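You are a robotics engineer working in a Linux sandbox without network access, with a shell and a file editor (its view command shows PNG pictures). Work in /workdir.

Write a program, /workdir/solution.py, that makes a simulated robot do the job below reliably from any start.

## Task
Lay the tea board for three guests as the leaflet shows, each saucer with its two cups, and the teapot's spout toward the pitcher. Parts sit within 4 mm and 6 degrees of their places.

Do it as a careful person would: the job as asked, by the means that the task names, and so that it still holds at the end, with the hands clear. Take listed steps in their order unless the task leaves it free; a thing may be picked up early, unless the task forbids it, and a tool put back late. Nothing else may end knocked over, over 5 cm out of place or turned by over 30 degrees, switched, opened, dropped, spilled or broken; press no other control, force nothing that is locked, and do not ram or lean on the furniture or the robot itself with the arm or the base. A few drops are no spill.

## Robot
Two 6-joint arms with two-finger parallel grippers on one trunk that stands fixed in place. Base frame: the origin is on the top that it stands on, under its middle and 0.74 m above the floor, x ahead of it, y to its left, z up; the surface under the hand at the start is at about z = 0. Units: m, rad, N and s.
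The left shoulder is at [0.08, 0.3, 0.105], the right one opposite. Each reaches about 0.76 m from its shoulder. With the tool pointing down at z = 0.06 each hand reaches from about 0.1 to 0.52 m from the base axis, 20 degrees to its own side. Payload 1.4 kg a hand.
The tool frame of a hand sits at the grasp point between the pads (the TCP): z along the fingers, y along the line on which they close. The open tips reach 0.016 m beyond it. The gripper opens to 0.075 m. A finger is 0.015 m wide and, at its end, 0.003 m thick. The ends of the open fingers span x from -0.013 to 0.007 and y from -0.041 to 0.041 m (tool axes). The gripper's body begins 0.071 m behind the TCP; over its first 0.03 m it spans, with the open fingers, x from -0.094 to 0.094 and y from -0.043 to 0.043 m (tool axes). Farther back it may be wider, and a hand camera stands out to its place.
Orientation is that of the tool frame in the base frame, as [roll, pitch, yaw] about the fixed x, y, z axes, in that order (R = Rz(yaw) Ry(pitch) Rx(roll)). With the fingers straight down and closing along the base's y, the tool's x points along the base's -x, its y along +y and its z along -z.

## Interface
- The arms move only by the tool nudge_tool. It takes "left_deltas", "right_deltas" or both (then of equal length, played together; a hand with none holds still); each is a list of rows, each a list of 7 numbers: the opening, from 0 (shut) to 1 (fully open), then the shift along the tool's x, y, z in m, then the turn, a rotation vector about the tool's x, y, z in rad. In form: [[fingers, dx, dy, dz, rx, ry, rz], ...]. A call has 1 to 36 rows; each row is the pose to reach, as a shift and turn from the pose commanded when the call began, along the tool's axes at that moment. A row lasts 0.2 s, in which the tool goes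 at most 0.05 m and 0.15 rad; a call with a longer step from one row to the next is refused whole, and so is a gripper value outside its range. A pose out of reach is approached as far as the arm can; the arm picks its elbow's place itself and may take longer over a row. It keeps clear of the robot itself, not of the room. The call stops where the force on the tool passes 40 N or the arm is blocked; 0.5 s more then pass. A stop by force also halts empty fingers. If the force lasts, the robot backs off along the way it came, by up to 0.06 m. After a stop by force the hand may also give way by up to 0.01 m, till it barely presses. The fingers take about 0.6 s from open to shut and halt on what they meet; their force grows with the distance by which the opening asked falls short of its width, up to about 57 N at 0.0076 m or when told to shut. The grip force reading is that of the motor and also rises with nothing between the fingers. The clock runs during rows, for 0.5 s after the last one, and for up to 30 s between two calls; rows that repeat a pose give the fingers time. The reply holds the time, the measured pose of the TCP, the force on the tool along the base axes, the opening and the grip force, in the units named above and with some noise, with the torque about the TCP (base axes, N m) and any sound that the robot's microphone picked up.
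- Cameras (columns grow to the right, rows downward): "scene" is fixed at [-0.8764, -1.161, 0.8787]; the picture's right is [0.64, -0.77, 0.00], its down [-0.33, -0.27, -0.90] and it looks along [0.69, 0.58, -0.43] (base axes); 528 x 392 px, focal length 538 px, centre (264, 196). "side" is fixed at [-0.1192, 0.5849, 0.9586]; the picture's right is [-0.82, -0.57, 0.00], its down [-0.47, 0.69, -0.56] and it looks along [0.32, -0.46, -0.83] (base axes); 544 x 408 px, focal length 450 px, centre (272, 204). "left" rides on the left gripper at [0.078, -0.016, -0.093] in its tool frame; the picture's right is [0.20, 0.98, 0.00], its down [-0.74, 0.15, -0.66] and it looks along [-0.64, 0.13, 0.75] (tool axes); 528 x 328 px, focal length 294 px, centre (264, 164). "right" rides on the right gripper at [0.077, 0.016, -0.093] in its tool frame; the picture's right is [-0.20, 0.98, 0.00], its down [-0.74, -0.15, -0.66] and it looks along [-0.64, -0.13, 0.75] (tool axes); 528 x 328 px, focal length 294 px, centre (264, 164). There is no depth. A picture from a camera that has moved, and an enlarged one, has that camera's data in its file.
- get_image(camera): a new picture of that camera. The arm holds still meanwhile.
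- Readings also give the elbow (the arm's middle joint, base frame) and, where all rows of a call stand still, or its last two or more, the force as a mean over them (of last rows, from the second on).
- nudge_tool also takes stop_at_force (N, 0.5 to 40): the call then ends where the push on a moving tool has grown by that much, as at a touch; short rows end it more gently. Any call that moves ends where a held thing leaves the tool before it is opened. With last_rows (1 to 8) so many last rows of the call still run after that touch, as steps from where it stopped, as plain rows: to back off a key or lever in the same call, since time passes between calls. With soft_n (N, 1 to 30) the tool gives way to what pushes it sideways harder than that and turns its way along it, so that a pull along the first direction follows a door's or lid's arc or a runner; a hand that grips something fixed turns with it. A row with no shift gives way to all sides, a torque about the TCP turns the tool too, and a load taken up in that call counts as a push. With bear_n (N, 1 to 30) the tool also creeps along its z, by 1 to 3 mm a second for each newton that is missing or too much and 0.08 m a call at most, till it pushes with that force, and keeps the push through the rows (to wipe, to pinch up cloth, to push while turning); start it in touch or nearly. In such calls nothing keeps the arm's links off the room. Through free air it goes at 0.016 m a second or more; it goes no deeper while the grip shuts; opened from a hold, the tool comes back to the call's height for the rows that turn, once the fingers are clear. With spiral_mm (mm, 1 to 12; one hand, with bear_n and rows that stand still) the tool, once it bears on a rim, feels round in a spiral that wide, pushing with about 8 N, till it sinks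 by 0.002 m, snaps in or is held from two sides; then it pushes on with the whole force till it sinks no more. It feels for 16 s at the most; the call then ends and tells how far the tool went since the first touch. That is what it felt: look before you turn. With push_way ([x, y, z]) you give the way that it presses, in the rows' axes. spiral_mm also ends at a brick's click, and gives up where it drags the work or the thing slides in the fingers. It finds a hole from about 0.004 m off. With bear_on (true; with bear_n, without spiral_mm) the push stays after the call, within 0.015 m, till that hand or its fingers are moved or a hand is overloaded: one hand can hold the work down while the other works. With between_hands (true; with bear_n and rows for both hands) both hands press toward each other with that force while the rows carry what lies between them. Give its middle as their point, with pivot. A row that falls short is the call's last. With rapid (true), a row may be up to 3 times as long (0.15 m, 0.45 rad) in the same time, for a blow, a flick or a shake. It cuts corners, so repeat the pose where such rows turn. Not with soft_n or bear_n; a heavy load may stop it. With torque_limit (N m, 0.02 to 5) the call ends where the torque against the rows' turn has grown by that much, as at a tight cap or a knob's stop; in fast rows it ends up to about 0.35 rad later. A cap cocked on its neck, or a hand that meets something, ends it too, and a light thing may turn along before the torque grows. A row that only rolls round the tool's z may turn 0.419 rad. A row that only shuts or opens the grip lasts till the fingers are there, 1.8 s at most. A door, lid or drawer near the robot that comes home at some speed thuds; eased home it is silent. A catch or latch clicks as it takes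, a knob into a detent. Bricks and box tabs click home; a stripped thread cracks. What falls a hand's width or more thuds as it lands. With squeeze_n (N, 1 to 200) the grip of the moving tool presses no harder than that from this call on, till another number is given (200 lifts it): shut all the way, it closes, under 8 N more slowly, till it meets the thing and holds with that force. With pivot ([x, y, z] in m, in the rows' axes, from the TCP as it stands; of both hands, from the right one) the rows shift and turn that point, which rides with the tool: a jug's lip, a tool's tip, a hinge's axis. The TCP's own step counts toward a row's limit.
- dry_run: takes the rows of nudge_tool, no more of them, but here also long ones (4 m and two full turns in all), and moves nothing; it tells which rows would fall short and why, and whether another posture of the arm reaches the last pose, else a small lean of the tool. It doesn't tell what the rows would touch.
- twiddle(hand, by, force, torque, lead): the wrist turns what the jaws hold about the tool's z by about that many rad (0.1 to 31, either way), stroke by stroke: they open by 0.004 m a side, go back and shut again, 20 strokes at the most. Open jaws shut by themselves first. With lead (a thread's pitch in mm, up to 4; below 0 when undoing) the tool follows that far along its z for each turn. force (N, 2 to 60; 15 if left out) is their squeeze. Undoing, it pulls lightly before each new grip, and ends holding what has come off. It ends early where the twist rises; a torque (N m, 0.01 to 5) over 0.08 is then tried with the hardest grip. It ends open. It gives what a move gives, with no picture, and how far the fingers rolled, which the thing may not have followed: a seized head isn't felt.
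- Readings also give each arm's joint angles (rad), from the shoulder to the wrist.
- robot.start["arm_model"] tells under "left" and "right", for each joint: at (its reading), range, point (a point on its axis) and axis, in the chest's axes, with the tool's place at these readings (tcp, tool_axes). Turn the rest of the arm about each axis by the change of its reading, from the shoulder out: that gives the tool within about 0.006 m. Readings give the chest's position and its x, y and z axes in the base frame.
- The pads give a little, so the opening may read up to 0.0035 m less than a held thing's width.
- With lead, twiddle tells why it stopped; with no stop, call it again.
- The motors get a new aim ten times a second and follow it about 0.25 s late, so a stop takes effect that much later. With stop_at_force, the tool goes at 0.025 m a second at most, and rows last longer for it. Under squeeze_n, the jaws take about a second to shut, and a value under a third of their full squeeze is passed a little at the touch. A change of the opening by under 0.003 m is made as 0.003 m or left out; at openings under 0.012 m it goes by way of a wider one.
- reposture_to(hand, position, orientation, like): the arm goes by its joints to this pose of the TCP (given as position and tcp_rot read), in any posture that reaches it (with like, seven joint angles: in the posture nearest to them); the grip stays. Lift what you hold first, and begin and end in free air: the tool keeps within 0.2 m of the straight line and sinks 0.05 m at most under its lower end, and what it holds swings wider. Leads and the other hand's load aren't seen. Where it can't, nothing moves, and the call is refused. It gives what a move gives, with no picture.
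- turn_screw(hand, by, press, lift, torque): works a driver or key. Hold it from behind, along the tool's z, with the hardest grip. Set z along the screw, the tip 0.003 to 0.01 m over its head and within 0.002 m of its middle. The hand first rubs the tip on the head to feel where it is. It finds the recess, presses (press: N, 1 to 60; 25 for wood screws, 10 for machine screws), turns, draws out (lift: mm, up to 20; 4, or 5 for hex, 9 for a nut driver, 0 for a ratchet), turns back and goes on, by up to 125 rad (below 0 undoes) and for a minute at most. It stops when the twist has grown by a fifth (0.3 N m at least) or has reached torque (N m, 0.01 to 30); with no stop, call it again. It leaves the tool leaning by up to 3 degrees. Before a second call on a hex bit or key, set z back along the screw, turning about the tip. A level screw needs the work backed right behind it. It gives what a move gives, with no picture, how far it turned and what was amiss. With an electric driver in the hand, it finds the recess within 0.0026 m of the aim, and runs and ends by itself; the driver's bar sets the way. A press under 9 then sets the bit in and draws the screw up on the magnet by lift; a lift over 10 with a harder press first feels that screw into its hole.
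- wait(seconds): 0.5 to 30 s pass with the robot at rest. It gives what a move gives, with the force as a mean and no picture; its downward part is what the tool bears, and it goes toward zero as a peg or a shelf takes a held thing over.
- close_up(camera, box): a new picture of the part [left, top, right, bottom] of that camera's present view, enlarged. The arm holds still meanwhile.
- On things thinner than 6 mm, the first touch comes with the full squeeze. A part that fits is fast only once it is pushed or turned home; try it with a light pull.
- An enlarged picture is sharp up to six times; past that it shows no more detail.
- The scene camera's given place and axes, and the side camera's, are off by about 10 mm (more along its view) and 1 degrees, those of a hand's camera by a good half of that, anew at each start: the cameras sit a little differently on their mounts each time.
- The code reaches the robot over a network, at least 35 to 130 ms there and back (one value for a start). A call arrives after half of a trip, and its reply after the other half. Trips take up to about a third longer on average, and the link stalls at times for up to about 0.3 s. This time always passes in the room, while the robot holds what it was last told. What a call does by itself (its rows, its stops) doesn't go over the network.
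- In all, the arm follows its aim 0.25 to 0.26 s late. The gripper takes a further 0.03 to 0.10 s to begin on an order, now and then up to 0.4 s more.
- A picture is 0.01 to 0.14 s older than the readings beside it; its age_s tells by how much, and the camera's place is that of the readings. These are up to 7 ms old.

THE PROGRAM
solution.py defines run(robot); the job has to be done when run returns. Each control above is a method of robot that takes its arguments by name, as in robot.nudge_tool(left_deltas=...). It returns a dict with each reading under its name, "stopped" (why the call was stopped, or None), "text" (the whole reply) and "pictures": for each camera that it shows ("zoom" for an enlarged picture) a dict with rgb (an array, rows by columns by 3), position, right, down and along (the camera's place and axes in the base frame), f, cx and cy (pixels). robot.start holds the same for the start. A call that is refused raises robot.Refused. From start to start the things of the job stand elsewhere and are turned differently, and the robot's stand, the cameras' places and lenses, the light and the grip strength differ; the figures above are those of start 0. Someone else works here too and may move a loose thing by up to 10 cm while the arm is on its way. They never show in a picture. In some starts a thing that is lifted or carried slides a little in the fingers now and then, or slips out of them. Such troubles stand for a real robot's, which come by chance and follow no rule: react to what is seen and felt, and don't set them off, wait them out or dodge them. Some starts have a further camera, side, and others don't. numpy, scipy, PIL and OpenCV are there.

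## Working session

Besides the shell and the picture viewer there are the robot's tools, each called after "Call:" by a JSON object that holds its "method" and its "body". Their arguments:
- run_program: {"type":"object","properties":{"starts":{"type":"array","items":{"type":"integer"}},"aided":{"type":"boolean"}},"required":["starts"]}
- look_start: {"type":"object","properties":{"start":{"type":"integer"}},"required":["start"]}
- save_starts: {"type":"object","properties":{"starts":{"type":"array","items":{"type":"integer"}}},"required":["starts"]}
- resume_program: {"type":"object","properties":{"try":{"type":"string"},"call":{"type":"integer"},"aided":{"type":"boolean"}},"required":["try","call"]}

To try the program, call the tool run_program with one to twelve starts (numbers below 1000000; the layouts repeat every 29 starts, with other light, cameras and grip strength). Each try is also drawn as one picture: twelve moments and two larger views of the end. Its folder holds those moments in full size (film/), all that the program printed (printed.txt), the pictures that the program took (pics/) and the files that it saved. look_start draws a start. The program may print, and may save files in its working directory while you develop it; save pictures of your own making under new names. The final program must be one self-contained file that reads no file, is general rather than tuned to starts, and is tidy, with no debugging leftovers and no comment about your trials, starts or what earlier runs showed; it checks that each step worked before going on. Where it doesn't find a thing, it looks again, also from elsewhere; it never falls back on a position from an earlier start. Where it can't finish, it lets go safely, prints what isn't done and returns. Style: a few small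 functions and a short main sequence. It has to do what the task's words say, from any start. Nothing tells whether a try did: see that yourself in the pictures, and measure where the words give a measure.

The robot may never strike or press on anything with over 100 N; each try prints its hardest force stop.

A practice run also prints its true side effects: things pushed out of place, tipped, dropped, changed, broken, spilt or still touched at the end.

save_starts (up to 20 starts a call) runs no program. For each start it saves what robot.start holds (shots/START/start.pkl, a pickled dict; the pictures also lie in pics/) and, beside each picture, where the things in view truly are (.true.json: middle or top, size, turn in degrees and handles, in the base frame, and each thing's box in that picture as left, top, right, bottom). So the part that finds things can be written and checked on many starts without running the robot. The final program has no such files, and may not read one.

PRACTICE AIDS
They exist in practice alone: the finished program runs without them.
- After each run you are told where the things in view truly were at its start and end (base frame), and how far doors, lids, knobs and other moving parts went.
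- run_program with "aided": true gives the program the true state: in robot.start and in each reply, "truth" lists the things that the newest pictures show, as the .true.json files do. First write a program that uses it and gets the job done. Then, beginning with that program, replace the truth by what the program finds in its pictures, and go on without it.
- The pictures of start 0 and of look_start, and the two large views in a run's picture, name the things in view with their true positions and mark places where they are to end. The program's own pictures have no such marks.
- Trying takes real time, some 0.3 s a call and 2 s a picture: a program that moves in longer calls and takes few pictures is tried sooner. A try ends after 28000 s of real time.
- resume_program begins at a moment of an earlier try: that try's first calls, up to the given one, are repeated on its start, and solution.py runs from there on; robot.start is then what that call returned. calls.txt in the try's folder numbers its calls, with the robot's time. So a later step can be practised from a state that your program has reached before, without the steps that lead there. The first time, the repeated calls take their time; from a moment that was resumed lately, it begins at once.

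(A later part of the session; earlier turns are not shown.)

```bash
cd /workdir/dev; cat src/p7_arm.py src/p3_kin.py src/p2b_models.py
```

```text
# ---------------------------------------------------------------- the arms

ROW = np.array([0.04, 0.13])
HELD_UP = 2.3 * MM
CIRCLE = np.array([(np.cos(t), np.sin(t), np.sin(2 * t)) for t in np.arange(9) * np.pi / 4] + [(0, 0, 0)])


def length(step):
    """A step's length in rows at full speed."""
    return np.max(np.linalg.norm(step.reshape(2, 3), axis=1) / ROW)


def standoff(hand, share=1.0):
    """Where the open hand waits and looks before it comes to a pose, and where it goes from there."""
    return shift(z=0.02 * share) @ hand @ shift(0.015 * share, 0, -0.04 * share)


def eased(rows):
    """The shares of a way that is gone in about so many rows, with half steps at both ends."""
    count = int(np.ceil(rows))
    return np.r_[(np.arange(count) + 0.5) / count, 1] if rows > 0.15 else np.ones(1)


class Arm:
    """One arm: what is known of its errors, and how it moves."""

    def __init__(self, robot, filter, side):
        self.robot, self.side, self.sign = robot, side, 1 if side == "left" else -1
        self.base = shift(0.06, 0.3 * self.sign)
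        self.foot = Frame(filter, self.base, spread(7 * MM, 0.5 * DEG))
        self.chain = Chain(filter, self.foot)
        self.hand = Frame(filter, np.eye(4), spread(0.5 * MM, 0.15 * DEG), self.chain)
        self.read(robot.start)
        self.camera = Camera(filter, robot, side, spread(4 * MM, 0.5 * DEG), self.hand, self.reading)
        self.fingers = {k: Frame(filter, shift(y=k * self.gap / 2), spread(0.3 * MM, 0.003), self.hand) for k in FINGERS}
        self.opening, self.load, self.held_gap, self.tried = 0.0, None, 0.0, []

    def read(self, reply):
        axes = Rotation.from_euler("xyz", reply[self.side + "_tcp_rot"]).as_matrix()
        self.gap, self.force = reply[self.side + "_finger_gap"], np.linalg.norm(reply[self.side + "_ft_force"])
        self.stand_at(frame(reply[self.side + "_position"], axes))

    def stand_at(self, reading):
        self.reading, self.q = reading, inverse(inv(self.base) @ reading)
        self.assume(self.q)

    def assume(self, q):
        """Moves the model to a posture. The hand's unexplained error fades with the distance."""
        if q is not self.chain.q:
            keep, hand = 0.9 * np.exp(-np.linalg.norm(q - self.chain.q) / 0.6), self.hand
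            hand.filter.replace(hand.span, keep * np.eye(len(hand.filter.cov))[hand.span])
            hand.filter.cov[hand.span, hand.span] += (1 - keep ** 2) * np.diag(hand.sigma ** 2)
            hand.local = pose_of(keep * step_of(hand.local))
            self.chain.set(q)

    @property
    def pose(self):
        self.assume(self.q)
        return self.hand.pose

    def joints(self, hands):
        """The readings at which the hand truly has these poses."""
        q = inverse(inv(self.foot.pose) @ hands @ inv(self.hand.local))
        return q - self.chain.slack(q - self.chain.slack(q))

    def links(self, q):
        """Where the links and the hand truly are at these readings."""
        return self.foot.pose @ forward(q + self.chain.slack(q))

    def body(self, gap):
        """Points all over the hand, in its frame."""
        fingers = [(FINGER_BODY + [0, gap / 2, 0]) * [1, side, 1] for side in FINGERS]
        return np.vstack([*fingers, HAND_BODY, moved(self.camera.local, CAMERA_BODY)])

    def cloud(self, q, body):
        """Points all over the forearm and the hand's body in the room, at these readings."""
        links = self.links(q)
        return np.concatenate([moved(links[..., 2, :, :], FOREARM_BODY), moved(links[..., 6, :, :], body)], -2)

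    def screens(self, gap):
        """The parts of the arm that may hide things: (shape, pose)."""
        hand, links = self.hand.pose, self.foot.pose @ self.chain.links
        fingers = [(shape, hand @ shift(y=side * gap / 2)) for side, shape in FINGER_SCREENS.items()]
        return fingers + [(PALM, hand)] + [(shape, links[k]) for k, shape in LINK_SCREENS.items()]

    def look(self):
        """A new picture; its camera's place also tells where the hand has come to rest."""
        picture = self.robot.get_image(camera=self.side)["pictures"][self.side]
        self.stand_at(camera_pose(picture) @ inv(self.camera.nominal))
        return View(self.camera, picture, [self])

    def play(self, steps, **options):
        """Plays steps from where the hand is."""
        lead = np.linspace(0, steps[0], int(length(steps[0])) + 2)[1:-1]
        rows = [[self.opening, *step] for step in (*lead, *steps)]
        try:
            reply = self.robot.nudge_tool(**{self.side + "_deltas": rows}, **options)
        except self.robot.Refused as refusal:
            raise Failed(f"a move was refused: {refusal}")
        self.read(reply)
        note("play", self, steps, options, reply)
        if self.load and (self.gap < self.held_gap - 7 * MM or "left the tool" in str(reply["stopped"])):
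            self.load.lose()
            self.load = None
            raise Failed("it slipped out of the fingers")
        return reply["stopped"]

    def follow(self, *postures):
        """Goes from posture to posture by the joints."""
        poses = []
        for start, end in zip((self.q, *postures), postures):
            way = self.base @ forward(np.linspace(start, end, 400))[:, 6]
            rows = np.cumsum([length(step_of(step)) for step in inv(way[:-1]) @ way[1:]])
            poses += list(way[1:][np.searchsorted(rows, rows[-1] * eased(rows[-1]))])
        for k in range(0, len(poses), 30):
            if self.play([step_of(inv(self.reading) @ pose) for pose in poses[k:k + 30]]):
                raise Failed("the arm was stopped on its way")

    def glide(self, hand, pace=0.5, **options):
        """Goes straight to a pose. True if nothing stopped it."""
        step = step_of(inv(self.pose) @ hand)
        return not self.play(eased(length(step) / pace)[:, None] * step, **options)

    def miss(self, hand, point):
        """How far a point of the hand is from where a pose would have it, along the room's axes."""
        back = shift(*-(hand @ point)[:3, 3])
        return step_of(back @ self.pose @ inv(back @ hand))

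    def creep(self, hand, point, tolerances, tries):
        """Corrects the pose until a point of the hand is where it should be, or the hand bears on something."""
        for _ in range(tries):
            if np.linalg.norm(self.miss(hand, point) / tolerances) > 1 and self.force < 22:
                self.glide(hand)

    def lower(self, hand, point, wriggle=False):
        """Goes down to a pose, in growing circles while it is held up. True if a point of the hand gets there."""
        self.glide(hand, 0.2)
        aim, pivot = hand, shift(*(hand @ point)[:3, 3])
        for radius in (2.2 * MM, 3.5 * MM, 5 * MM)[:2 + wriggle]:
            miss = self.miss(hand, point)
            if miss[2] > HELD_UP or wriggle:
                x, y, turn = CIRCLE.T * radius
                centre = shift(*-miss[:2] / 2, -MM * (miss[2] > HELD_UP))
                circle = shift(x, y) @ centre @ pivot @ spin(Z_AXIS, turn / 0.12) @ inv(pivot) @ aim
                self.play([step_of(step) for step in inv(aim) @ circle])
                note("circle", self, radius, miss, self.miss(hand, point))
                aim, wriggle = circle[-1], False
        arrived = self.miss(hand, point)[2] < HELD_UP
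        if np.linalg.norm(self.miss(aim, point)[:3]) > HELD_UP:
            self.play([step_of(inv(aim) @ shift(z=1 * MM) @ self.pose)])
        return arrived

    def withdraw(self):
        self.glide(standoff(self.pose))

    def grip(self, gap, squeeze=20):
        self.opening = min(gap / FULL_GAP, 1.0)
        self.play(np.zeros((2, 6)), squeeze_n=squeeze)


# ---------------------------------------------------------------- kinematics

UPPER_ARM, FOREARM, WRIST = 0.264, (0.245, 0.06), 0.074
SHOULDER = (0.02, 0.105)
JOINTS = [(shift(z=SHOULDER[1]), Z_AXIS), (shift(SHOULDER[0]), Y_AXIS), (shift(z=UPPER_ARM), Y_AXIS),
          (shift(FOREARM[0], 0, FOREARM[1]), Y_AXIS), (shift(WRIST), Z_AXIS), (shift(), X_AXIS)]
TOOL = shift(0.1663, 0, -0.044) @ spin(Y_AXIS, np.pi / 2)
LIMITS = np.array([[-2.5, -1.5, -1.08, -1.53, -1.5, -2.05], [2.5, 2.05, 1.48, 1.53, 1.5, 2.05]])


def forward(q):
    """The frames of the six links and of the tool, from the arm's foot."""
    T, frames = np.eye(4), []
    for k, (offset, axis) in enumerate(JOINTS):
        T = T @ offset @ spin(axis, q[..., k])
        frames.append(T)
    return np.stack(frames + [T @ TOOL], -3)


def inverse(T):
    """Joint angles for tool poses T; out of reach, the arm is stretched toward them."""
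    T = T @ inv(TOOL)
    swing = np.arctan2(T[..., 1, 3], T[..., 0, 3])
    T = spin(Z_AXIS, -swing) @ T
    side = np.arcsin(np.clip(T[..., 1, 0], -1, 1))
    pitch = (np.arctan2(-T[..., 2, 0], T[..., 0, 0]) + np.pi / 2) % (2 * np.pi) - np.pi / 2
    roll = np.arctan2(-T[..., 1, 2], T[..., 1, 1])
    out = T[..., 0, 3] - SHOULDER[0] - WRIST * np.cos(pitch)
    up = T[..., 2, 3] - SHOULDER[1] + WRIST * np.sin(pitch)
    forearm = np.hypot(*FOREARM)
    cos_bend = (out ** 2 + up ** 2 - UPPER_ARM ** 2 - forearm ** 2) / (2 * UPPER_ARM * forearm)
    bend = np.arccos(np.clip(cos_bend, -1, 1))
    shoulder = np.arctan2(out, up) - np.arctan2(forearm * np.sin(bend), UPPER_ARM + forearm * np.cos(bend))
    elbow = bend - np.arctan2(*FOREARM)
    return np.stack([swing, shoulder, elbow, pitch - shoulder - elbow, side, roll], -1)


def leeway(q):
    """How far the joints are from their limits."""
    return np.minimum(q - LIMITS[0], LIMITS[1] - q).min(-1)


def board_shape():
    saucers = [pocket((-60, y), 25.8, 49.8, 17.8, 20.5, 25, 1.5) for y in (-113, 0, 113)]
    return Shape(slab(100, 180, [(17, 0), (17, 23), (15, 25)]), *saucers, well((42, -118), 24, 20, 25, 1.5),
                 pocket((42, 25), 29.8, 62.8, 11.6, 8, 25, 1.5), pocket((42, 140), 33.7, 15.7, 6, 14, 25, 1.5))


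def grate_shape():
    slots = [Bar([(z, x - 1.7, x + 1.7, -17.6, 17.6) for z in (-1, 17.7)], cut=True)
             for x in (-51, -42, -33, 33, 42, 51)]
    return Shape(slab(62.1, 29.1, [(6.3, 0), (7.4, 1.2), (7.4, 6.2), (10.9, 6.2), (10.9, 16.6), (10, 17.5)]),
                 well((0, 0), 22.7, 13, 17.5, 0.8), *slots)


def teapot_shape():
    body = [(20.6, 0), (21.6, 1), (21.6, 5.7), (28.6, 9), (36, 19), (37.4, 29), (35.6, 38), (31.1, 46), (26, 50.8),
            (26, 60.8), (21.8, 60.8), (21.8, 51), (30, 38), (30, 22), (18, 8)]
    handle = [(-31, 43), (-48.5, 51.5), (-60.4, 42.8), (-60.9, 33.4), (-55.2, 23.3), (-45.9, 19.2), (-33, 16.7)]
    spout = [(34, 23.8, 7.8), (48.1, 30.2, 6.3), (54.2, 43.6, 5), (64.3, 56.2, 3.6)]
    return Shape(Sweep(body), Tube([(x, z, 3.6) for x, z in handle]), Tube(spout))


def scoop_shape():
    outline = [(84.4, 6.3, 4.9), (98, 11.1, 4.8), (127.6, 11.2, 0.8), (138, 6, -6)]
    walls = [Bar([(z, -6, top, *sorted((side * y, side * (y - 2.3)))) for z, y, top in outline[:3]])
             for side in (-1, 1)]
    return Shape(peg(HANDLE), Bar([(z, -6, -2.2, -y, y) for z, y, _ in outline]), *walls)


def finger_shape(side, extra=0.0):
    sections = [(-58, -72, 6.8, 2.8, 24.5), (-38, -49.3, 6.8, 1.8, 17.1), (-18, -32, 6.6, 0.7, 8.5),
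                (2, -14.7, 6.3, -0.3, 4.1), (13.9 + extra, -4.7, 6, 0, 2.6)]
    return Shape(Bar([(z, x0 - extra, x1 + extra, *sorted((side * (y0 - extra), side * (y1 + extra))))
                      for z, x0, x1, y0, y1 in sections]))


HANDLE = [(0, 4), (2, 6), (84.3, 6)]
SHAPES = {
    "board": board_shape(),
    "pan": Shape(slab(62, 29, [(10.7, 0), (10.7, 29.4), (7.9, 29.4), (7.9, 3.4)])),
    "grate": grate_shape(),
    "teapot": teapot_shape(),
    "infuser": Shape(Sweep([(19.3, 0), (21.3, 2.5), (21.3, 38), (26, 38), (26, 46.9), (24.9, 48), (17.9, 48),
                            (17.9, 2)])),
    "lid": Shape(Sweep([(15, 0), (17.3, 2.2), (17.3, 7), (26, 7), (26, 10.2), (16.8, 14.9), (6.4, 17.4), (7.1, 20),
                        (7.1, 29.6), (4, 32)])),
    "pitcher": Shape(Sweep([(23.1, 0), (23.1, 6.1), (26.9, 13), (28.4, 20), (28.6, 65.8), (25.2, 65.8), (25, 22),
                            (19.6, 8.5)], lip=(5.8, 0.31, 45))),
    "strainer": Shape(Sweep([(22.4, 0), (23.8, 1.2), (23.8, 7), (28.9, 7), (28.9, 19), (26.2, 19), (17.1, 3.3)])),
    "block": Shape(slab(33, 15, [(5.5, 0), (5.5, 49), (4.5, 50)]),
                   *(peg([(10, 6.4), (48.4, 6.4), (50, 8), (51, 8)], x, cut=True) for x in (-18, 18))),
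    "scoop": scoop_shape(),
    "brush": Shape(peg(HANDLE), Sweep([(5.2, 84), (5.2, 96), (5.7, 110), (4, 121), (0.8, 130)])),
    "saucer": Shape(slab(49.1, 25.1, [(17.1, 0), (17.1, 12.6), (15.6, 14.1)]),
                    well((-27, 0), 12, 9.2, 14.1, 1.1), well((22, 0), 15, 9.2, 14.1, 1.1)),
    "aroma cup": Shape(Sweep([(11.3, 0), (11.3, 5.6), (15.4, 13.4), (15.8, 49), (14.8, 50), (13.1, 50), (13, 18),
                              (9, 9)])),
    "tasting cup": Shape(Sweep([(14.4, 0), (14.4, 6.4), (21.7, 13.8), (23, 20), (23.5, 29.5), (20.8, 29.5), (17, 14),
                                (11.7, 7)])),
}
TINTED = {"brush": Shape(peg([(0, 6), (96, 6)]))}
FINGERS = {side: finger_shape(side) for side in (-1, 1)}
FINGER_SCREENS = {side: finger_shape(side, extra=1.5) for side in (-1, 1)}
FINGER_HEEL = Shape(Bar([(-66, -94, -45, 2, 25), (-47, -94, -45, 2, 21), (-44, -72, -45, 2, 20), (-33, -50, -45, 1, 16)]))
FINGER_BODY = np.vstack([FINGERS[1].clouds[0] + [0, 0, 1.8 * MM], FINGERS[1].skin, thinned(FINGER_HEEL.creases[0], 6 * MM)])
PALM = box((-94, -62, -90), (10, 62, -56))
LINK_SCREENS = {1: box((-40, -45, -40), (40, 45, 300)), 2: box((-30, -40, -20), (280, 40, 100)),
                3: box((-40, -40, -40), (115, 40, 80)), 6: box((-82, -38, -205), (-6, 38, -90))}
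HAND_BODY = np.vstack([crust((-94, -45, -101), (8, 45, -68)), crust((-80, -35, -205), (-8, 35, -95), 20),
                       crust((-8, -22, -150), (80, 22, -115), 20)])
FOREARM_BODY = crust((-30, -35, 20), (280, 35, 95), 35)
CAMERA_BODY = crust((-14, -11, -25), (14, 11, 2), 8)
LEAFLET = Shape(Bar([(0, -3, 150, -215, 215), (280, 115, 150, -215, 215)]))
FOOT = Shape(slab(36, 100, [(2, 0), (2, 4)]), Sweep([(45, 0), (45, 150)]))
POLE = Shape(Sweep([(50, 0), (50, 40)], at=(-5, 0)), Tube([(-5, 30, 32), (-5, 80, 32), (-60, 400, 32)]))
PARKED_ARM = Shape(Sweep([(65, -9), (65, 500)], core=(170, 0), at=(165, 0)))
```

```bash
cd /workdir/dev; cat src/p2_shapes.py src/p1_math.py
```

```text
# ---------------------------------------------------------------- shapes (sizes given in mm)

class Sweep:
    """A profile of (offset, z) points swept round a rectangle of half sides `core`."""

    def __init__(self, profile, core=(0, 0), at=(0, 0), cut=False, lip=None):
        self.profile, self.core, self.at = (np.array(v, float) * MM for v in (profile, core, (*at, 0)))
        self.cut, self.lip = cut, lip
        sides = np.diff(self.profile, axis=0)
        normals = np.vstack([[0, -1], unit(sides[:, ::-1] * [1, -1]), [0, 1]])
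        sharp = np.sum(normals[1:] * normals[:-1], 1) < 0.83
        blend = unit(normals[1:] + normals[:-1])
        section = [[*self.profile[0], 0, -1]]
        for k, side in enumerate(sides):
            ends = [[*self.profile[j], *(normals[k + 1] if sharp[j] else blend[j])] for j in (k, k + 1)]
            section += list(np.linspace(*ends, int(np.linalg.norm(side) / (2 * MM)) + 2))
        section = np.array(section + [[*self.profile[-1], 0, 1]])
        self.grid, outward = self._sweep(section[:, :2])
        self.normals = np.dstack([outward * section[:, 2:3], 0 * outward[..., :1] + section[:, 3:]])
        rings = self._sweep(self.profile[sharp])[0]
        self.creases = rings.reshape(-1, 3), unit(np.roll(rings, 1, 0) - np.roll(rings, -1, 0)).reshape(-1, 3)
        self.lumps = [self.grid.reshape(-1, 3)]

    def _sweep(self, section):
        corners = self.core * [(1, 1), (-1, 1), (-1, -1), (1, -1), (1, 1)]
        ring = []
        for k in range(4):
            arc = np.linspace(k, k + 1, 16, endpoint=False) * np.pi / 2
            count = int(self.core[k % 2] / MM)
            ring += [(*corners[k], angle) for angle in arc]
            ring += [(*p, (k + 1) * np.pi / 2) for p in np.linspace(corners[k], corners[k + 1], count, endpoint=False)]
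        ring = np.array(ring)[:, None]
        outward = np.dstack([np.cos(ring[..., 2]), np.sin(ring[..., 2])])
        points = np.dstack([ring[..., :2] + outward * section[:, :1], 0 * ring[..., :1] + section[:, 1:]])
        points[..., :2] += outward * self._bulge(points)[..., None]
        return points + self.at, outward

    def _bulge(self, X):
        """How far a pouring lip (reach, half angle, height where it begins) stands out toward +x."""
        if self.lip is None:
            return np.zeros(X.shape[:-1])
        reach, angle, foot = self.lip
        around = np.exp(-(np.arctan2(X[..., 1], X[..., 0]) / angle) ** 2)
        up = np.clip((X[..., 2] - foot * MM) / (self.profile[:, 1].max() - foot * MM), 0, 1.1)
        return reach * MM * around * up ** 2

    @cached_property
    def _table(self):
        """Signed distances to the profile on a fine grid: its corner, its cell size and the values."""
        cell = 0.2 * MM
        corner = np.array([-3 * MM, self.profile[:, 1].min() - 3 * MM])
        closed = np.vstack([[-4 * MM, self.profile[0, 1]], self.profile, [-4 * MM, self.profile[-1, 1]]])
        outline = (closed - corner) / cell
        solid = np.zeros(outline.max(0).astype(int)[::-1] + 16, np.uint8)
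        cv2.fillPoly(solid, [np.round(outline * 16).astype(np.int32)], 1, shift=4)
        outside, inside = (cv2.distanceTransform(m, cv2.DIST_L2, 5) for m in (1 - solid, solid))
        return corner, cell, (outside - np.maximum(inside - 1, 0)) * cell

    def distance(self, X):
        corner, cell, table = self._table
        X = X - self.at
        x, y = np.abs(X[..., 0]) - self.core[0], np.abs(X[..., 1]) - self.core[1]
        offset = np.hypot(np.maximum(x, 0), np.maximum(y, 0)) - self._bulge(X)
        u, v = (offset - corner[0]) / cell, (X[..., 2] - corner[1]) / cell
        col, row = np.clip(u, 0, table.shape[1] - 1), np.clip(v, 0, table.shape[0] - 1)
        return table[(row + 0.5).astype(int), (col + 0.5).astype(int)] + np.hypot(u - col, v - row) * cell


class Tube:
    """A bent round bar through (x, z, radius) points."""
    cut = False
    creases = np.zeros((0, 3)), np.zeros((0, 3))

    def __init__(self, path):
        self.path = np.array(path, float) * MM
        fine = np.vstack([np.linspace(a, b, 6, endpoint=False) for a, b in zip(self.path, self.path[1:])]
                         + [self.path[-1]])
        dx, dz = unit(np.gradient(fine[:, :2], axis=0)).T
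        angle = np.linspace(0, 2 * np.pi, 16, endpoint=False)[:, None]
        self.normals = np.dstack([-dz * np.cos(angle), np.sin(angle) + 0 * dx, dx * np.cos(angle)])
        self.grid = np.c_[fine[:, 0], 0 * dx, fine[:, 1]] + self.normals * fine[:, 2:]
        self.lumps = [self.grid[:, k:k + 7].reshape(-1, 3) for k in range(0, len(fine) - 1, 6)]

    def distance(self, X):
        gaps = []
        for start, step in zip(self.path, np.diff(self.path, axis=0)):
            x, z = X[..., 0] - start[0], X[..., 2] - start[1]
            t = np.clip((x * step[0] + z * step[1]) / (step[:2] @ step[:2]), 0, 1)
            axis = np.sqrt((x - t * step[0]) ** 2 + X[..., 1] ** 2 + (z - t * step[1]) ** 2)
            gaps.append(axis - start[2] - t * step[2])
        return np.min(gaps, 0)


class Bar:
    """A solid through rectangular sections (z, x0, x1, y0, y1)."""
    grid = None

    def __init__(self, sections, cut=False):
        self.sections, self.cut = np.array(sections, float) * MM, cut
        corners = np.stack([self.sections[:, [i, j, 0]] for i, j in ((1, 3), (2, 3), (2, 4), (1, 4))])
        along = unit(np.diff(corners, axis=1))
        sharp = np.r_[True, np.sum(along[:, 1:] * along[:, :-1], -1).min(0) < 0.8, True]
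        ends = [pair for line in corners for pair in zip(line, line[1:])]
        ends += [pair for k in range(4) for pair in zip(corners[k - 1, sharp], corners[k, sharp])]
        lines = [np.linspace(a, b, int(np.linalg.norm(b - a) / (1.5 * MM)) + 2) for a, b in ends]
        self.creases = np.vstack(lines), np.vstack([unit(np.gradient(line, axis=0)) for line in lines])
        self.lumps = [self.creases[0]]

    def distance(self, X):
        x, y, z = np.moveaxis(X, -1, 0)
        heights = self.sections[:, 0]
        x0, x1, y0, y1 = (np.interp(z, heights, side) for side in self.sections.T[1:])
        beyond = np.maximum([x0 - x, y0 - y, heights[0] - z], [x - x1, y - y1, z - heights[-1]])
        return np.linalg.norm(np.maximum(beyond, 0), axis=0) + np.minimum(beyond.max(0), 0)


class Shape:
    """Solids joined, and cut out, in the order given."""

    def __init__(self, *solids):
        self.solids = solids
        lumps = [lump for solid in solids if not solid.cut for lump in solid.lumps]
        self.lumps = [lump[ConvexHull(lump).vertices] for lump in lumps]
        self.clouds = [np.vstack([thinned(lump, 3 * MM), hull]) for lump, hull in zip(lumps, self.lumps)]
        points = np.vstack(lumps)
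        self.low, self.high = points.min(0), points.max(0)
        self.middle, self.radius = (self.low + self.high) / 2, np.linalg.norm(self.high - self.low) / 2
        self.skin, self.foot = thinned(points, 7 * MM), np.abs(points[points[:, 2] < self.low[2] + MM, :2]).max(0)
        self.creases = self._on_surface(*(np.vstack(c) for c in zip(*(solid.creases for solid in solids))))

    def distance(self, X):
        gap = np.inf
        for solid in self.solids:
            gap = np.maximum(gap, -solid.distance(X)) if solid.cut else np.minimum(gap, solid.distance(X))
        return gap

    def _on_surface(self, points, tangents):
        keep = np.abs(self.distance(points)) < 0.4 * MM
        return points[keep], tangents[keep]

    def edges(self, eye):
        """Points and tangents of the creases and of the outline that is seen from eye."""
        found = [self.creases]
        for solid in self.solids:
            if solid.grid is None:
                continue
            both = np.dstack([solid.grid, solid.normals])
            facing = np.sum((eye - solid.grid) * solid.normals, -1)
            for a, b in ((np.s_[1:], np.s_[:-1]), (np.s_[:, 1:], np.s_[:, :-1]), (0, -1)):
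                turns = facing[a] * facing[b] < 0
                share = facing[a][turns] / (facing[a] - facing[b])[turns]
                point, normal = np.hsplit(both[a][turns] + share[:, None] * (both[b] - both[a])[turns], 2)
                found.append((point, unit(np.cross(normal, eye - point))))
        outline = [np.vstack(c) for c in zip(*found[1:])]
        found = [self.creases, self._on_surface(*outline)] if outline else found
        return tuple(np.vstack(c) for c in zip(*found))

    def hides(self, points, eye):
        """Which of the points lie behind this shape as seen from eye."""
        rays = unit(eye - points) + 1e-9
        a, b = (self.low - 2 * MM - points) / rays, (self.high + 2 * MM - points) / rays
        t = np.maximum(np.minimum(a, b).max(1), 0)
        end = np.minimum(np.maximum(a, b).min(1), np.linalg.norm(eye - points, axis=1))
        hidden, stride = np.zeros(len(points), bool), np.arange(6) * 0.8 * MM
        k = np.flatnonzero(t < end)
        while len(k):
            gap = self.distance(points[k, None] + (t[k, None] + stride)[..., None] * rays[k, None])
            hidden[k] = gap.min(1) < -0.4 * MM
            t[k] += stride[-1] + np.maximum(gap[:, -1], stride[1])
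            k = k[~hidden[k] & (t[k] < end[k])]
        return hidden


def one_per_cell(points, cell):
    keys = np.floor(points / cell).astype(np.int64) @ 4096 ** np.arange(points.shape[1])
    return np.unique(keys, return_index=True)[1]


def thinned(points, cell):
    return points[one_per_cell(points, cell)]


def box(low, high):
    return Shape(Bar([(z, low[0], high[0], low[1], high[1]) for z in (low[2], high[2])]))


def crust(low, high, step=14):
    """Points all over the faces of a box."""
    sides = [np.linspace(a, b, int((b - a) / step) + 2) for a, b in zip(low, high)]
    points = np.stack(np.meshgrid(*sides), -1).reshape(-1, 3)
    return points[((points == low) | (points == high)).any(1)] * MM


def slab(half_x, half_y, profile, **options):
    """A rectangle whose corners are rounded by the largest offset in its profile."""
    radius = max(offset for offset, _ in profile)
    return Sweep(profile, (half_x - radius, half_y - radius), **options)


def pocket(at, half_x, half_y, radius, floor, top, bevel):
    profile = [(radius, floor), (radius, top - bevel), (radius + bevel, top), (radius + bevel, top + 1)]
    return Sweep(profile, (half_x - radius, half_y - radius), at, cut=True)


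def well(at, radius, floor, top, bevel):
    return pocket(at, radius, radius, radius, floor, top, bevel)


def peg(sections, x=0.0, cut=False):
    """A square bar through (z, half side) sections."""
    return Bar([(z, x - half, x + half, -half, half) for z, half in sections], cut)


"""Lays the tea board for three guests, as the leaflet shows.

The hand cameras find every part by its colour and fit a model of its edges.
One Kalman filter holds the parts' poses and the errors of both arms, so each
picture also calibrates the arm that took it.
"""
from contextlib import suppress
from dataclasses import dataclass, replace
from functools import cached_property
from itertools import product

import cv2
import numpy as np
from scipy import ndimage
from scipy.sparse.csgraph import dijkstra
from scipy.spatial import ConvexHull
from scipy.spatial.transform import Rotation

MM = 0.001
DEG = np.pi / 180
X_AXIS, Y_AXIS, Z_AXIS = range(3)


class Failed(Exception):
    """A step did not work."""


class Missing(Failed):
    """A thing is nowhere to be seen."""


def best_of(options):
    """The option that begins with the highest merit."""
    return max(options, key=lambda option: option[0])


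# ---------------------------------------------------------------- poses

def unit(v):
    return v / np.maximum(np.linalg.norm(v, axis=-1, keepdims=True), 1e-12)


def shift(x=0.0, y=0.0, z=0.0):
    T = np.tile(np.eye(4), np.broadcast(x, y, z).shape + (1, 1))
    T[..., 0, 3], T[..., 1, 3], T[..., 2, 3] = x, y, z
    return T


def spin(axis, angle):
    T = np.tile(np.eye(4), np.shape(angle) + (1, 1))
    i, j = (axis + 1) % 3, (axis + 2) % 3
    T[..., i, i] = T[..., j, j] = np.cos(angle)
    T[..., j, i], T[..., i, j] = np.sin(angle), -np.sin(angle)
    return T


def flat(x, y, z=0.0, yaw=0.0):
    return shift(x, y, z) @ spin(Z_AXIS, yaw)


def frame(position, axes):
    T = shift(*position)
    T[:3, :3] = axes
    return T


def pose_of(step):
    """The pose given by a shift and a rotation vector."""
    return frame(step[:3], Rotation.from_rotvec(step[3:]).as_matrix())


def step_of(T):
    return np.r_[T[:3, 3], Rotation.from_matrix(T[:3, :3]).as_rotvec()]


def inv(T):
    return np.linalg.inv(T)


def moved(T, points):
    """Points (n, 3) carried by one pose or by each of several."""
    return points @ np.swapaxes(T[..., :3, :3], -1, -2) + T[..., None, :3, 3]


def adjoint(T):
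    """Turns a small step in the frame T into one in T's parent frame."""
    R = T[:3, :3]
    return np.block([[R, np.cross(T[:3, 3], R.T).T], [np.zeros((3, 3)), R]])


def heading(T):
    return np.arctan2(T[1, 0] - T[0, 1], T[0, 0] + T[1, 1])


def spread(length, angle):
    return np.repeat([length, angle], 3)


def about(T, sigma):
    """The covariance of small steps that have these spreads in the frame T."""
    return adjoint(T) * np.square(sigma) @ adjoint(T).T
```

```bash
cd /workdir/dev; sed -n 288,308p src/p6_world.py; cat dry2.py; cat dry.py; cat rb7.py; cat hooks.py
```

```text
        """Whatever else may hide the thing, in the camera's frame."""
        room = view.room
        others = self.solids(but=thing) + [screen for arm, _, gap in view.stances for screen in arm.screens(gap)]
        return [(shape, room @ pose) for shape, pose in others]

    def expected(self, view, frame, shape):
        """A shape's pose in the camera's frame, and that pose's covariance."""
        pose, rows = view.room @ frame.pose, frame.motion_from(view.camera)
        return pose, rows @ self.filter.cov @ rows.T + fit_doubt(view, shape, pose)

    def accept(self, view, frame, shape, fit):
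        """Corrects all estimates by a fit that began at the frame's expected pose."""
        soften = np.linalg.inv(np.eye(6) + fit.info @ fit_doubt(view, shape, view.room @ frame.pose))
        self.filter.update(frame.motion_from(view.camera), soften @ fit.info, soften @ fit.pull)

    def colour_match(self, view, thing, fit):
        """How much of the thing's fitted outline has its colour, and how much of that patch spills over."""
        pose, screens = view.room @ thing.pose @ pose_of(fit.step), self.screens(view, thing)
        depth = np.linalg.norm(moved(pose, thing.shape.middle[None]))
        nearer = [(s, T) for s, T in screens if np.linalg.norm(moved(T, s.middle[None])) + s.radius / 2 < depth
                  or s is PALM or s in FINGER_SCREENS.values()]
"""stuck cases from runs, or random toppled things on the board"""
from dry import *; import d6,os
def why(W,arms,t):
    around=surroundings(W,t); free=Relief([(t.shape,shift(z=2*MM)@t.pose)]); print('pose',t.middle*1e3,'up',t.up*100,'x',t.pose[:3,0]*100)
    for kind,grips in t.kind.clasps(t.shape):
        print(kind.width,*[[int(np.isfinite(effort(A,t.pose@grips,kind.open_gap,t.way_up,r)).sum()) for r in(free,Relief(W.solids(but=t)),around)] for A in arms])
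def finish(tag,W,arms,t):
    if os.environ.get('WHY'): why(W,arms,t)
    t0=time.time(); job=Dry(W,arms,routes=False,all=True)
    k=job.parts.index(t); job.parts=job.parts[:k+1]
    try: job.lay()
    except Failed as e: job.out.append(f'FAILED')
    print(tag,t.name,round(time.time()-t0),'s',*job.out,flush=True)
if sys.argv[1]=='runs':
    for pat in('030_start1028','030_start1032'):
        for k,job,t,V,tr in d6.searches(pat):
            if k not in('1028:606','1032:306'): continue
            core.note=lambda *a:0; W=job.world; c=np.array(tr['centre']); W.identify(t,V,[p for p in W.clues(t,V) if not is_apart(p,[c],0.08)]); finish(k,W,job.arms,t)
else:
  for seed in (range(*map(int,sys.argv[1].split(':'))) if ':' in sys.argv[1] else map(int,sys.argv[1:])):
    rng=np.random.default_rng(seed); W,arms=s9.world(seed%29); parts=list(W.things.values())[1:]
    t=W.things[str(rng.choice(['infuser','pitcher','block','scoop','brush','lid','strainer','green aroma cup','white aroma cup','blue aroma cup','green tasting cup','white tasting cup','blue tasting cup','white saucer']))]
    for p in parts[:parts.index(t)]: p.parent,p.local,p.known,p.placed=p.support,p.seat,True,True
    relief=Relief(W.solids(but=t)); t.known=True
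    lie=0 if t.name in('lid','strainer','white saucer','scoop','brush') else 63 if 'tasting' in t.name else 90
    while True:
        pose=W.things['board'].pose@flat(*rng.uniform([-.13,-.2],[.11,.2]),0,rng.uniform(0,6.3))@spin(X_AXIS,lie*DEG)@t.kind.rest@shift(*-t.shape.middle); P=moved(pose,t.shape.skin)
        pose=shift(z=(relief.heights[relief.cells(P)]-P[:,2]).max())@pose; low=moved(pose,t.shape.skin)[:,2].min()
        if low<0.042 and (low<0.003 or relief.heights[relief.cells(pose@[*t.shape.middle,1])]>low-.006): break
    t.lie_at(pose,FALLEN); finish(f"{seed} {(inv(W.things['board'].pose)@[*t.middle,1])[:3]*1e3}",W,arms,t)
"""dry.py layouts... : the job's logic and routes without a robot"""
import sys,time,core; from core import *; import s9
np.set_printoptions(precision=0,suppress=True,linewidth=190)
short=lambda n:"".join(w[0] for w in n.split()) if " " in n else n
tilt=lambda G:round(np.arctan2(-G[2,0],-G[2,2])/DEG)
class Dry(Job):
    def __init__(s,W,arms,routes=True,all=False):
        s.world,s.arms,s.busy,s.cameras,s.out,s.routes,s.all,s.n=W,arms,None,[],[],routes,all,0; s.board,*s.parts=W.things.values(); core.note=s.note
        for A in arms: A.q=mirrored(A,PARK); A.gap=.075; A.load=None; A.follow=lambda *p,A=A:setattr(A,'q',p[-1])
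    def note(s,tag,*a):
        if tag=='route':
            level=max(len(list(a[2](*leg))) for leg in zip(a[1],a[1][1:]))
            if level>2: s.out.append(f'tight{level}')
        if tag=='trouble': s.out.append(f'!{a[0]}'); raise Missing('stuck')
    def travel(s,arm,q):
        if s.routes: Job.travel(s,arm,q)
    def search(s,t):
        if t.seen_at is None: raise Missing(t.name)
        t.known=True; t.lie_at(t.local,FALLEN) if t.toppled and not t.kind.stick else t.rest_at(t.local,ON_TABLE)
    def free_hand(s): pass
    def advance(s,part,in_turn): s.part=part; Job.advance(s,part,in_turn)
    def drag(s,t,A,p,way): s.out.append(f'DRAG {short(t.name)} {A.side[0]} {way[:2,3]*1e3}'); t.local=way@t.local
    def take(s,t,m):
        A=m.arm; k=m.kind or t.kind; s.n+=1
        if m.spot is not None or m.cost>2.2 or s.all: s.out.append(f"{'' if t is s.part else '('+short(s.part.name)+')'}{'R-'*int(t.toppled)}{short(t.name)}{'>' if m.spot is not None else ':'}{A.side[0]}{m.cost:.1f}/{tilt(t.pose@m.pick)},{tilt((t.target if m.spot is None else m.spot)@m.grip)}")
        A.gap=k.open_gap; s.travel(A,A.joints(standoff(t.pose@m.pick))); A.q=A.joints(shift(z=t.way_up)@t.pose@m.pick); A.gap=k.width*MM; A.load=t; t.local=inv(m.grip); t.parent=None; t.placed=t.fallen=False; s.grip=m.grip
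    def put(s,A):
        t=A.load; s.travel(A,A.joints(shift(z=(t.kind.depth+15)*MM)@t.target@s.grip)); A.load=None; A.gap=t.kind.free_gap; A.q=A.joints(standoff(shift(z=t.kind.drop*MM)@t.target@s.grip)); t.parent,t.local=t.support,t.seat
    def put_aside(s,A,spot):
        t=A.load; s.travel(A,A.joints(shift(z=.02)@spot@s.grip)); A.load=None; A.gap=t.kind.free_gap; A.q=A.joints(standoff(spot@s.grip)); t.local=spot; t.release(None)
if __name__=='__main__':
    for i in map(int,sys.argv[1:]):
        W,arms=s9.world(i); t0=time.time(); job=Dry(W,arms,all=len(sys.argv)==2)
        for t in job.parts:
            if not t.known: t.known=t.placed=True; t.parent,t.local=t.support,t.seat; job.out.append('?'+t.name)
        try: job.lay()
        except Failed as e: job.out.append(f'FAILED {e}')
        print(i,round(time.time()-t0),'s',job.n,*job.out,'| views',[len(lookouts(W,arms,p)) for p in moved(job.board.pose,np.array([[0,.09,.04],[0,-.09,.04]]))],flush=True)
from rb5 import *; from scipy.optimize import minimize; import sys
def gaps(p,T,L):
    hx,hy,top,rc,topc,rp,ru,xu,slope=p[:9]; S=p[9:].reshape(-1,4); S=np.vstack([S,S[:-1]*[1,-1,1,1]])
    P=moved(T,S[:,:3]*MM)/MM; a=np.abs(np.abs(P[...,1])-300); x=np.abs(P[...,0]-60); z=P[...,2]
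    box=np.sqrt(np.maximum(x-hx,0)**2+np.maximum(a-hy,0)**2+np.maximum(z-top,0)**2)
    cyl=np.sqrt(x**2+a**2+np.maximum(z-topc,0)**2)-rc
    pole=np.hypot(P[...,0]+5+np.maximum(z-80,0)*slope/100,P[...,1])-rp
    U=moved(inv(L[:,1]),P*MM)/MM; up=np.sqrt((U[...,0]-xu)**2+U[...,1]**2+(U[...,2]-U[...,2].clip(0,264))**2)-ru
    return np.stack([box,cyl,pole,up],-1)-S[:,3:]
def loss(p): g=gaps(p,T,L).min((-1,-2)); return np.sum(np.logaddexp(0,np.where(bad,1,-1)*g/3))+1e-4*np.sum((p-p0)**2)
p0=np.array([17,86,48,37,126,17,30,0,17, -7,32,-11,43, -64,43,-84,49, -9,48,-57,38, -49,0,-152,43, 77,-15,-117,39.])
if __name__=='__main__':
    rng=np.random.default_rng(int(sys.argv[1]))
    r=minimize(loss,p0+rng.normal(size=len(p0))*4,method='L-BFGS-B',options=dict(maxiter=150,eps=1e-3)); g=gaps(r.x,T,L); m=g.min((-1,-2))
    print(round(r.fun),'miss',(bad&(m>0)).sum(),'false',(~bad&(m<0)).sum(),r.x[:9],*r.x[9:].reshape(-1,4),np.bincount(g.min(1).argmin(1)[bad]),flush=True)
    print([(lo,int(((m>lo)&(m<=lo+4)).sum()),int((bad&(m>lo)&(m<=lo+4)).sum())) for lo in range(-16,24,4)])
    if sys.argv[1]=='0':
        for k in np.argsort(-m*bad)[:8]: print(round(m[k]),T[k,:3,3]*1e3,'z',T[k,:3,2]*100,'x',T[k,:3,0]*100,q[k]/DEG,gap[k])


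# ---------------------------------------------------------------- development hooks
import os, pickle, resource, time, traceback
START = int(os.getcwd().rpartition("start")[2]) if "start" in os.getcwd() else 0; INJECT = 1000 <= START < 2000; LIMIT = 2000 if INJECT else 1500
np.set_printoptions(precision=1, suppress=True, linewidth=200)
cv2.setNumThreads(1)
DEV = dict(calls=0, t=0.0, log=None, tracks=[], votes={})


def say(*a):
    if DEV["log"] is None: DEV["log"] = open("log.txt", "w")
    if DEV["tracks"]: print("      see", *DEV["tracks"], file=DEV["log"]); DEV["tracks"].clear()
    if a != ("",): print(f"[{DEV['calls']} {DEV['t']:.0f}s]", *a, flush=True, file=DEV["log"])


def mmdeg(T): return step_of(T) / spread(MM, DEG)
def short(n): return "".join(w[0] for w in n.split()) if " " in n else n
def tilt_of(G): return round(np.arctan2(-G[2, 0], -G[2, 2]) / DEG)


def note(tag, *a):
    if tag == "track":
        t, seen, counts, options, k, start = a; m, turn, shifts, _ = options[k]
        fmt = lambda m: "/".join(f"{x * 100:.0f}" if c else "-" for x, c in zip(m, counts))
        was = start[1][t.filter.members.index(t)]["local"]
        extra = f"<{'T' if not np.allclose(turn, np.eye(4)) else 'W'}{shifts}:{fmt(options[0][0])}{mmdeg(inv(was) @ t.local)}>" if shifts else ""
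        DEV["tracks"].append(f"{'' if seen else '!'}{short(t.name)}:{'/'.join(f'{c:.0f}' for c in counts)}={fmt(m)}{extra}")
    elif tag == "cameras": say("CAMERAS", *[(c.name, mmdeg(inv(c.nominal) @ c.local)) for c in a[0]])
    elif tag == "drag": say("DRAG", a[0].name, a[1][0], a[1][1][-1][:2, 3] * 1e3 if a[1][1] else "")
    elif tag == "righting":
        t, m = a; ang = lambda v: round(np.arccos(np.clip(v, -1, 1)) / DEG)
        say("RIGHT", t.name, ang(t.up[2]), t.middle * 1e3, *(["none"] if m.cost == np.inf else [f"{m.cost:.1f}", m.arm.side, f"w{m.kind.width:.0f}", ang(-(t.pose @ m.pick)[2, 2]), ">", ang(-(m.spot @ m.grip)[2, 2]), "up", ang((m.spot @ inv(t.kind.rest))[2, 2]), m.spot[:2, 3] * 1e3]))
    elif tag == "fallen" and a[1] > 0.5: DEV["tracks"].append(f"{'f' if a[0].fallen else 'S'}{np.arccos(a[0].up[2].clip(-1, 1)) / DEG:.0f}:{a[1]:.2f}*{a[2]}")
    elif tag == "inspected":
        say("INSPECT", *[f"{short(t.name)}:{DEV['votes'].get(t)}" for t in a[1]]); DEV["votes"] = {}
        for t, s in a[1].items():
            if s < 0: say("LOST", t.name)
    elif tag == "vote": DEV["votes"][a[0]] = DEV["votes"].get(a[0], "") + ("." if a[1] is None else "+" if a[2] else "x" if a[1] else "!")
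    elif tag == "play":
        arm, steps, options, r = a
        if r["stopped"] or "spiral_mm" in options or "reach" in r["text"]: say("STOP", (r["stopped"] or "")[:60], "|", "".join(l for l in r["text"].split("\n") if "out of reach" in l)[62:130])
    elif tag == "plan":
        t, here, there, m = a
        if m.cost == np.inf: return say("PLAN none", t.name, [min(c.min() for c in e.values()) for e in (here, there)], t.pose[:3, 3] * 1e3)
        say("PLAN", t.name, f"{m.cost:.1f}", m.arm.side, "tilt", tilt_of(t.pose @ m.pick), tilt_of((t.target if m.spot is None else m.spot) @ m.grip), "at", t.pose[:3, 3] * 1e3, "" if m.spot is None else ("spot", m.spot[:2, 3] * 1e3))
    elif tag == "route":
        level = max(len(list(a[2](*leg))) for leg in zip(a[1], a[1][1:]))
        if level > 1: say("route tight", level, len(a[1]))
    elif tag == "grasp":
        arm, t, m = a; say("grasp", arm.miss(t.pose @ m, PINCH) / spread(MM, DEG))
    elif tag in ("lower", "down"):
        arm, t, h = a; say("blocked" if tag == "down" and not t.fits(1.2, t.kind.drop * MM) else tag, arm.miss(h, t.local) / spread(MM, DEG), "F", np.array(DEV["last"][arm.side + "_ft_force"]), f"gap {arm.gap * 1e3:.1f}")
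    elif tag == "circle": say("   circle", f"{a[1] * 1e3:.1f}", a[2][:3] * 1e3, a[3] / spread(MM, DEG), "F", np.array(DEV["last"][a[0].side + "_ft_force"]))
    elif tag == "placed":
        arm, t = a; say("PLACED" if t.is_seated() else "PUT" if t.parent else "ASIDE", t.name, mmdeg(inv(t.target) @ t.pose) if t.parent else "")
    elif tag == "trouble": say("TROUBLE", a[0])
    elif tag == "find" and DEV["calls"] > 70: say("find", a[1].name, f"{a[2]:.2f}", a[3], a[4], a[5][:3, 3] * 1e3)


class Recorder:
    def __init__(self, robot):
        self.robot, self.start, self.Refused = robot, robot.start, robot.Refused
        self.file = open("rec.pkl", "wb"); self.dump("start", {}, robot.start)
    def dump(self, name, kw, r):
        light = dict(r, pictures={c: {k: v for k, v in p.items() if k != "rgb"} for c, p in r.get("pictures", {}).items()})
        pickle.dump((name, kw, light), self.file); self.file.flush()
    def __getattr__(self, name):
        def call(**kw):
            if DEV["tracks"]: say("")
            r = getattr(self.robot, name)(**kw); DEV["calls"] += 1; DEV["t"] = r.get("time", DEV["t"])
            if name == "nudge_tool": DEV["last"] = r
            DEV["truth"] = r.get("truth", [])
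            self.dump(name, kw, r)
            if DEV["t"] > LIMIT: raise TimeoutError("dev limit")
            return r
        return call


def event(*a):
    if "events" not in DEV: DEV["events"] = open("events.pkl", "wb")
    pickle.dump((DEV["calls"], *a), DEV["events"]); DEV["events"].flush()


def logged(cls, name, describe):
    plain = getattr(cls, name)
    def call(self, *a, **k):
        if not DEV.get("inside"): event(name, *describe(self, *a, **k))
        DEV["inside"] = DEV.get("inside", 0) + 1
        try: return plain(self, *a, **k)
        finally: DEV["inside"] -= 1
    setattr(cls, name, call)


def dump_look(job, arm, first):
    if "looks" not in DEV: DEV["looks"] = open("looks.pkl", "wb")
    for a in job.arms: a.assume(a.q)
    pickle.dump(dict(call=first, last=DEV["calls"], side=arm.side, gap=arm.gap, hand=arm.pose, load=arm.load and arm.load.name, poses={t.name: t.pose for t in job.world.known()},
                     cameras={c.name: c.pose for c in (arm.camera, *job.cameras)}, links={a.side: (a.foot.pose @ a.chain.links, a.hand.pose, a.gap) for a in job.arms}, leaflet=job.world.fixtures[-1][1]), DEV["looks"]); DEV["looks"].flush()


plain_look = Job.look
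def dumped_look(job, arm, *a, **k):
    first = DEV["calls"] + 1
    try: return plain_look(job, arm, *a, **k)
    finally: dump_look(job, arm, first)
Job.look = dumped_look
logged(Job, "look", lambda job, arm, *w, **k: (arm.side, [t.name for t in w], k, [t.name for t in job.parts if t.placed]))
logged(Job, "search", lambda job, t: (t.name,))
logged(Job, "inspect", lambda job: ())
logged(Thing, "hold", lambda t, hand, level, grip: (t.name, t.filter.members.index(hand), level, grip))
logged(Thing, "release", lambda t, support: (t.name, bool(support)))
logged(Thing, "lose", lambda t: (t.name, t.local))
plain_views = Job.views_of
def dumped_views(job, *a):
    for view in plain_views(job, *a):
        first = DEV["calls"]
        try: yield view
        finally: dump_look(job, view.stances[0][0], first)
Job.views_of = dumped_views
plain_run = run
def run(robot):
    t0 = time.time()
    try: plain_run(Recorder(robot))
    except Exception: say(traceback.format_exc()); print("CRASH", traceback.format_exc()[-200:])
    say("END real", round(time.time() - t0), "cpu", round(time.process_time()), "rss", resource.getrusage(0).ru_maxrss // 1024)


def dump_state(job):
    F = job.world.filter; index = {id(m): k for k, m in enumerate(F.members)}
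    keep = ("local", "errors", "q", "links", "known", "placed", "held", "fallen", "seen_at", "table_hue")
    return dict(cov=F.cov.copy(), cameras=[c.name for c in job.cameras], leaflet=job.world.fixtures[3][1], arms=[(a.reading, a.gap, a.opening) for a in job.arms], busy=job.busy and job.busy.side,
                members=[dict({k: v for k, v in vars(m).items() if k in keep}, parent=index.get(id(m.parent))) for m in F.members])


NAME = {'drip pan':'pan','bamboo grate':'grate','clay teapot':'teapot','teapot infuser':'infuser','clay lid':'lid','sharing pitcher':'pitcher','copper strainer':'strainer','tool block':'block','bamboo scoop':'scoop','pot brush':'brush'}
def truth_of(thing): return next(((t["centre"], t["tilt"]) for t in DEV.get("truth", []) if NAME.get(t["name"], t["name"].replace("oblong ", "")) == thing.name), None)
plain_search = Job.search
def dumped_search(job, thing):
    if "searches" not in DEV: DEV["searches"] = open("searches.pkl", "wb")
    say("SEARCH", thing.name); pickle.dump(dict(call=DEV["calls"], name=thing.name, state=dump_state(job)), DEV["searches"]); DEV["searches"].flush()
    try: return plain_search(job, thing)
    finally: say("FOUND" if thing.known else "NOT FOUND", thing.name, thing.middle * 1e3, round(np.arccos(thing.up[2].clip(-1, 1)) / DEG), "seat" if thing.parent else "fallen" if thing.fallen else "table", "truth", truth_of(thing))
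Job.search = dumped_search

if INJECT:
    RNG = np.random.default_rng(START)
    pools = (["infuser", "pitcher"], ["block", "scoop", "teapot", "lid", "strainer", "brush"], ["green aroma cup", "white aroma cup"], ["green tasting cup", "white tasting cup", "white saucer"])
    DROPS = {str(RNG.choice(p)) for p in pools} | {str(RNG.choice(pools[1]))}
    plain_put, plain_hold = Job.put, Job.take
    def put(job, arm):
        thing, W = arm.load, job.world
        if thing.name not in DROPS: return plain_put(job, arm)
        DROPS.remove(thing.name); relief = Relief(W.solids(but=thing)); over = RNG.random() < 0.4; spots = free_spots(W, thing, relief, np.eye(4)); want = RNG.uniform(40, 90) * DEG
        spots = spots[np.abs(spots[:, 1, 3] - job.board.pose[1, 3]) < 0.42]
        for k in range(1200):
            at = thing.target[:3, 3] + [*RNG.uniform(-.07, .07, 2), 0] if over and k < 600 else spots[RNG.integers(len(spots)), :3, 3]
            pose = flat(*at[:2], 0, RNG.uniform(0, 2 * np.pi)) @ spin(X_AXIS, want * (1 - k % 600 / 900)) @ spin(Z_AXIS, RNG.uniform(0, 2 * np.pi)) @ thing.kind.rest; skin = moved(pose, thing.shape.skin)
            hand = shift(z=0.04 + (relief.widened[relief.cells(skin)][:, 3] - skin[:, 2]).max()) @ pose @ inv(thing.local)
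            if hand[2, 2] > -0.3: continue
            q = arm.joints(hand)
            if leeway(q) > 0.15 and arm.sign * q[0] > -0.8 and relief.room(arm.cloud(q, arm.body(FULL_GAP)), 0.02, arm) > 0.014: break
        else: return plain_put(job, arm)
        job.travel(arm, q); arm.assume(arm.q); say("INJECT drop", thing.name, "over" if over else "", thing.middle * 1e3); thing.lose(); arm.load = None; arm.grip(FULL_GAP)
        raise Failed("injected drop")
    Job.put = put
    plain_thing_hold = Thing.hold
    def hold(thing, *a):
        plain_thing_hold(thing, *a)
        if RNG.random() < 0.25 and not thing.fallen:
            off = np.array([RNG.uniform(-4, 4), 0, RNG.uniform(-5, 2), 0, RNG.uniform(-10, 10), 0]); say("INJECT slide", thing.name, off)
            thing.local = PINCH @ pose_of(off * spread(MM, DEG)) @ inv(PINCH) @ thing.local; thing.filter.reset(thing.span, thing.play())
    Thing.hold = hold
```

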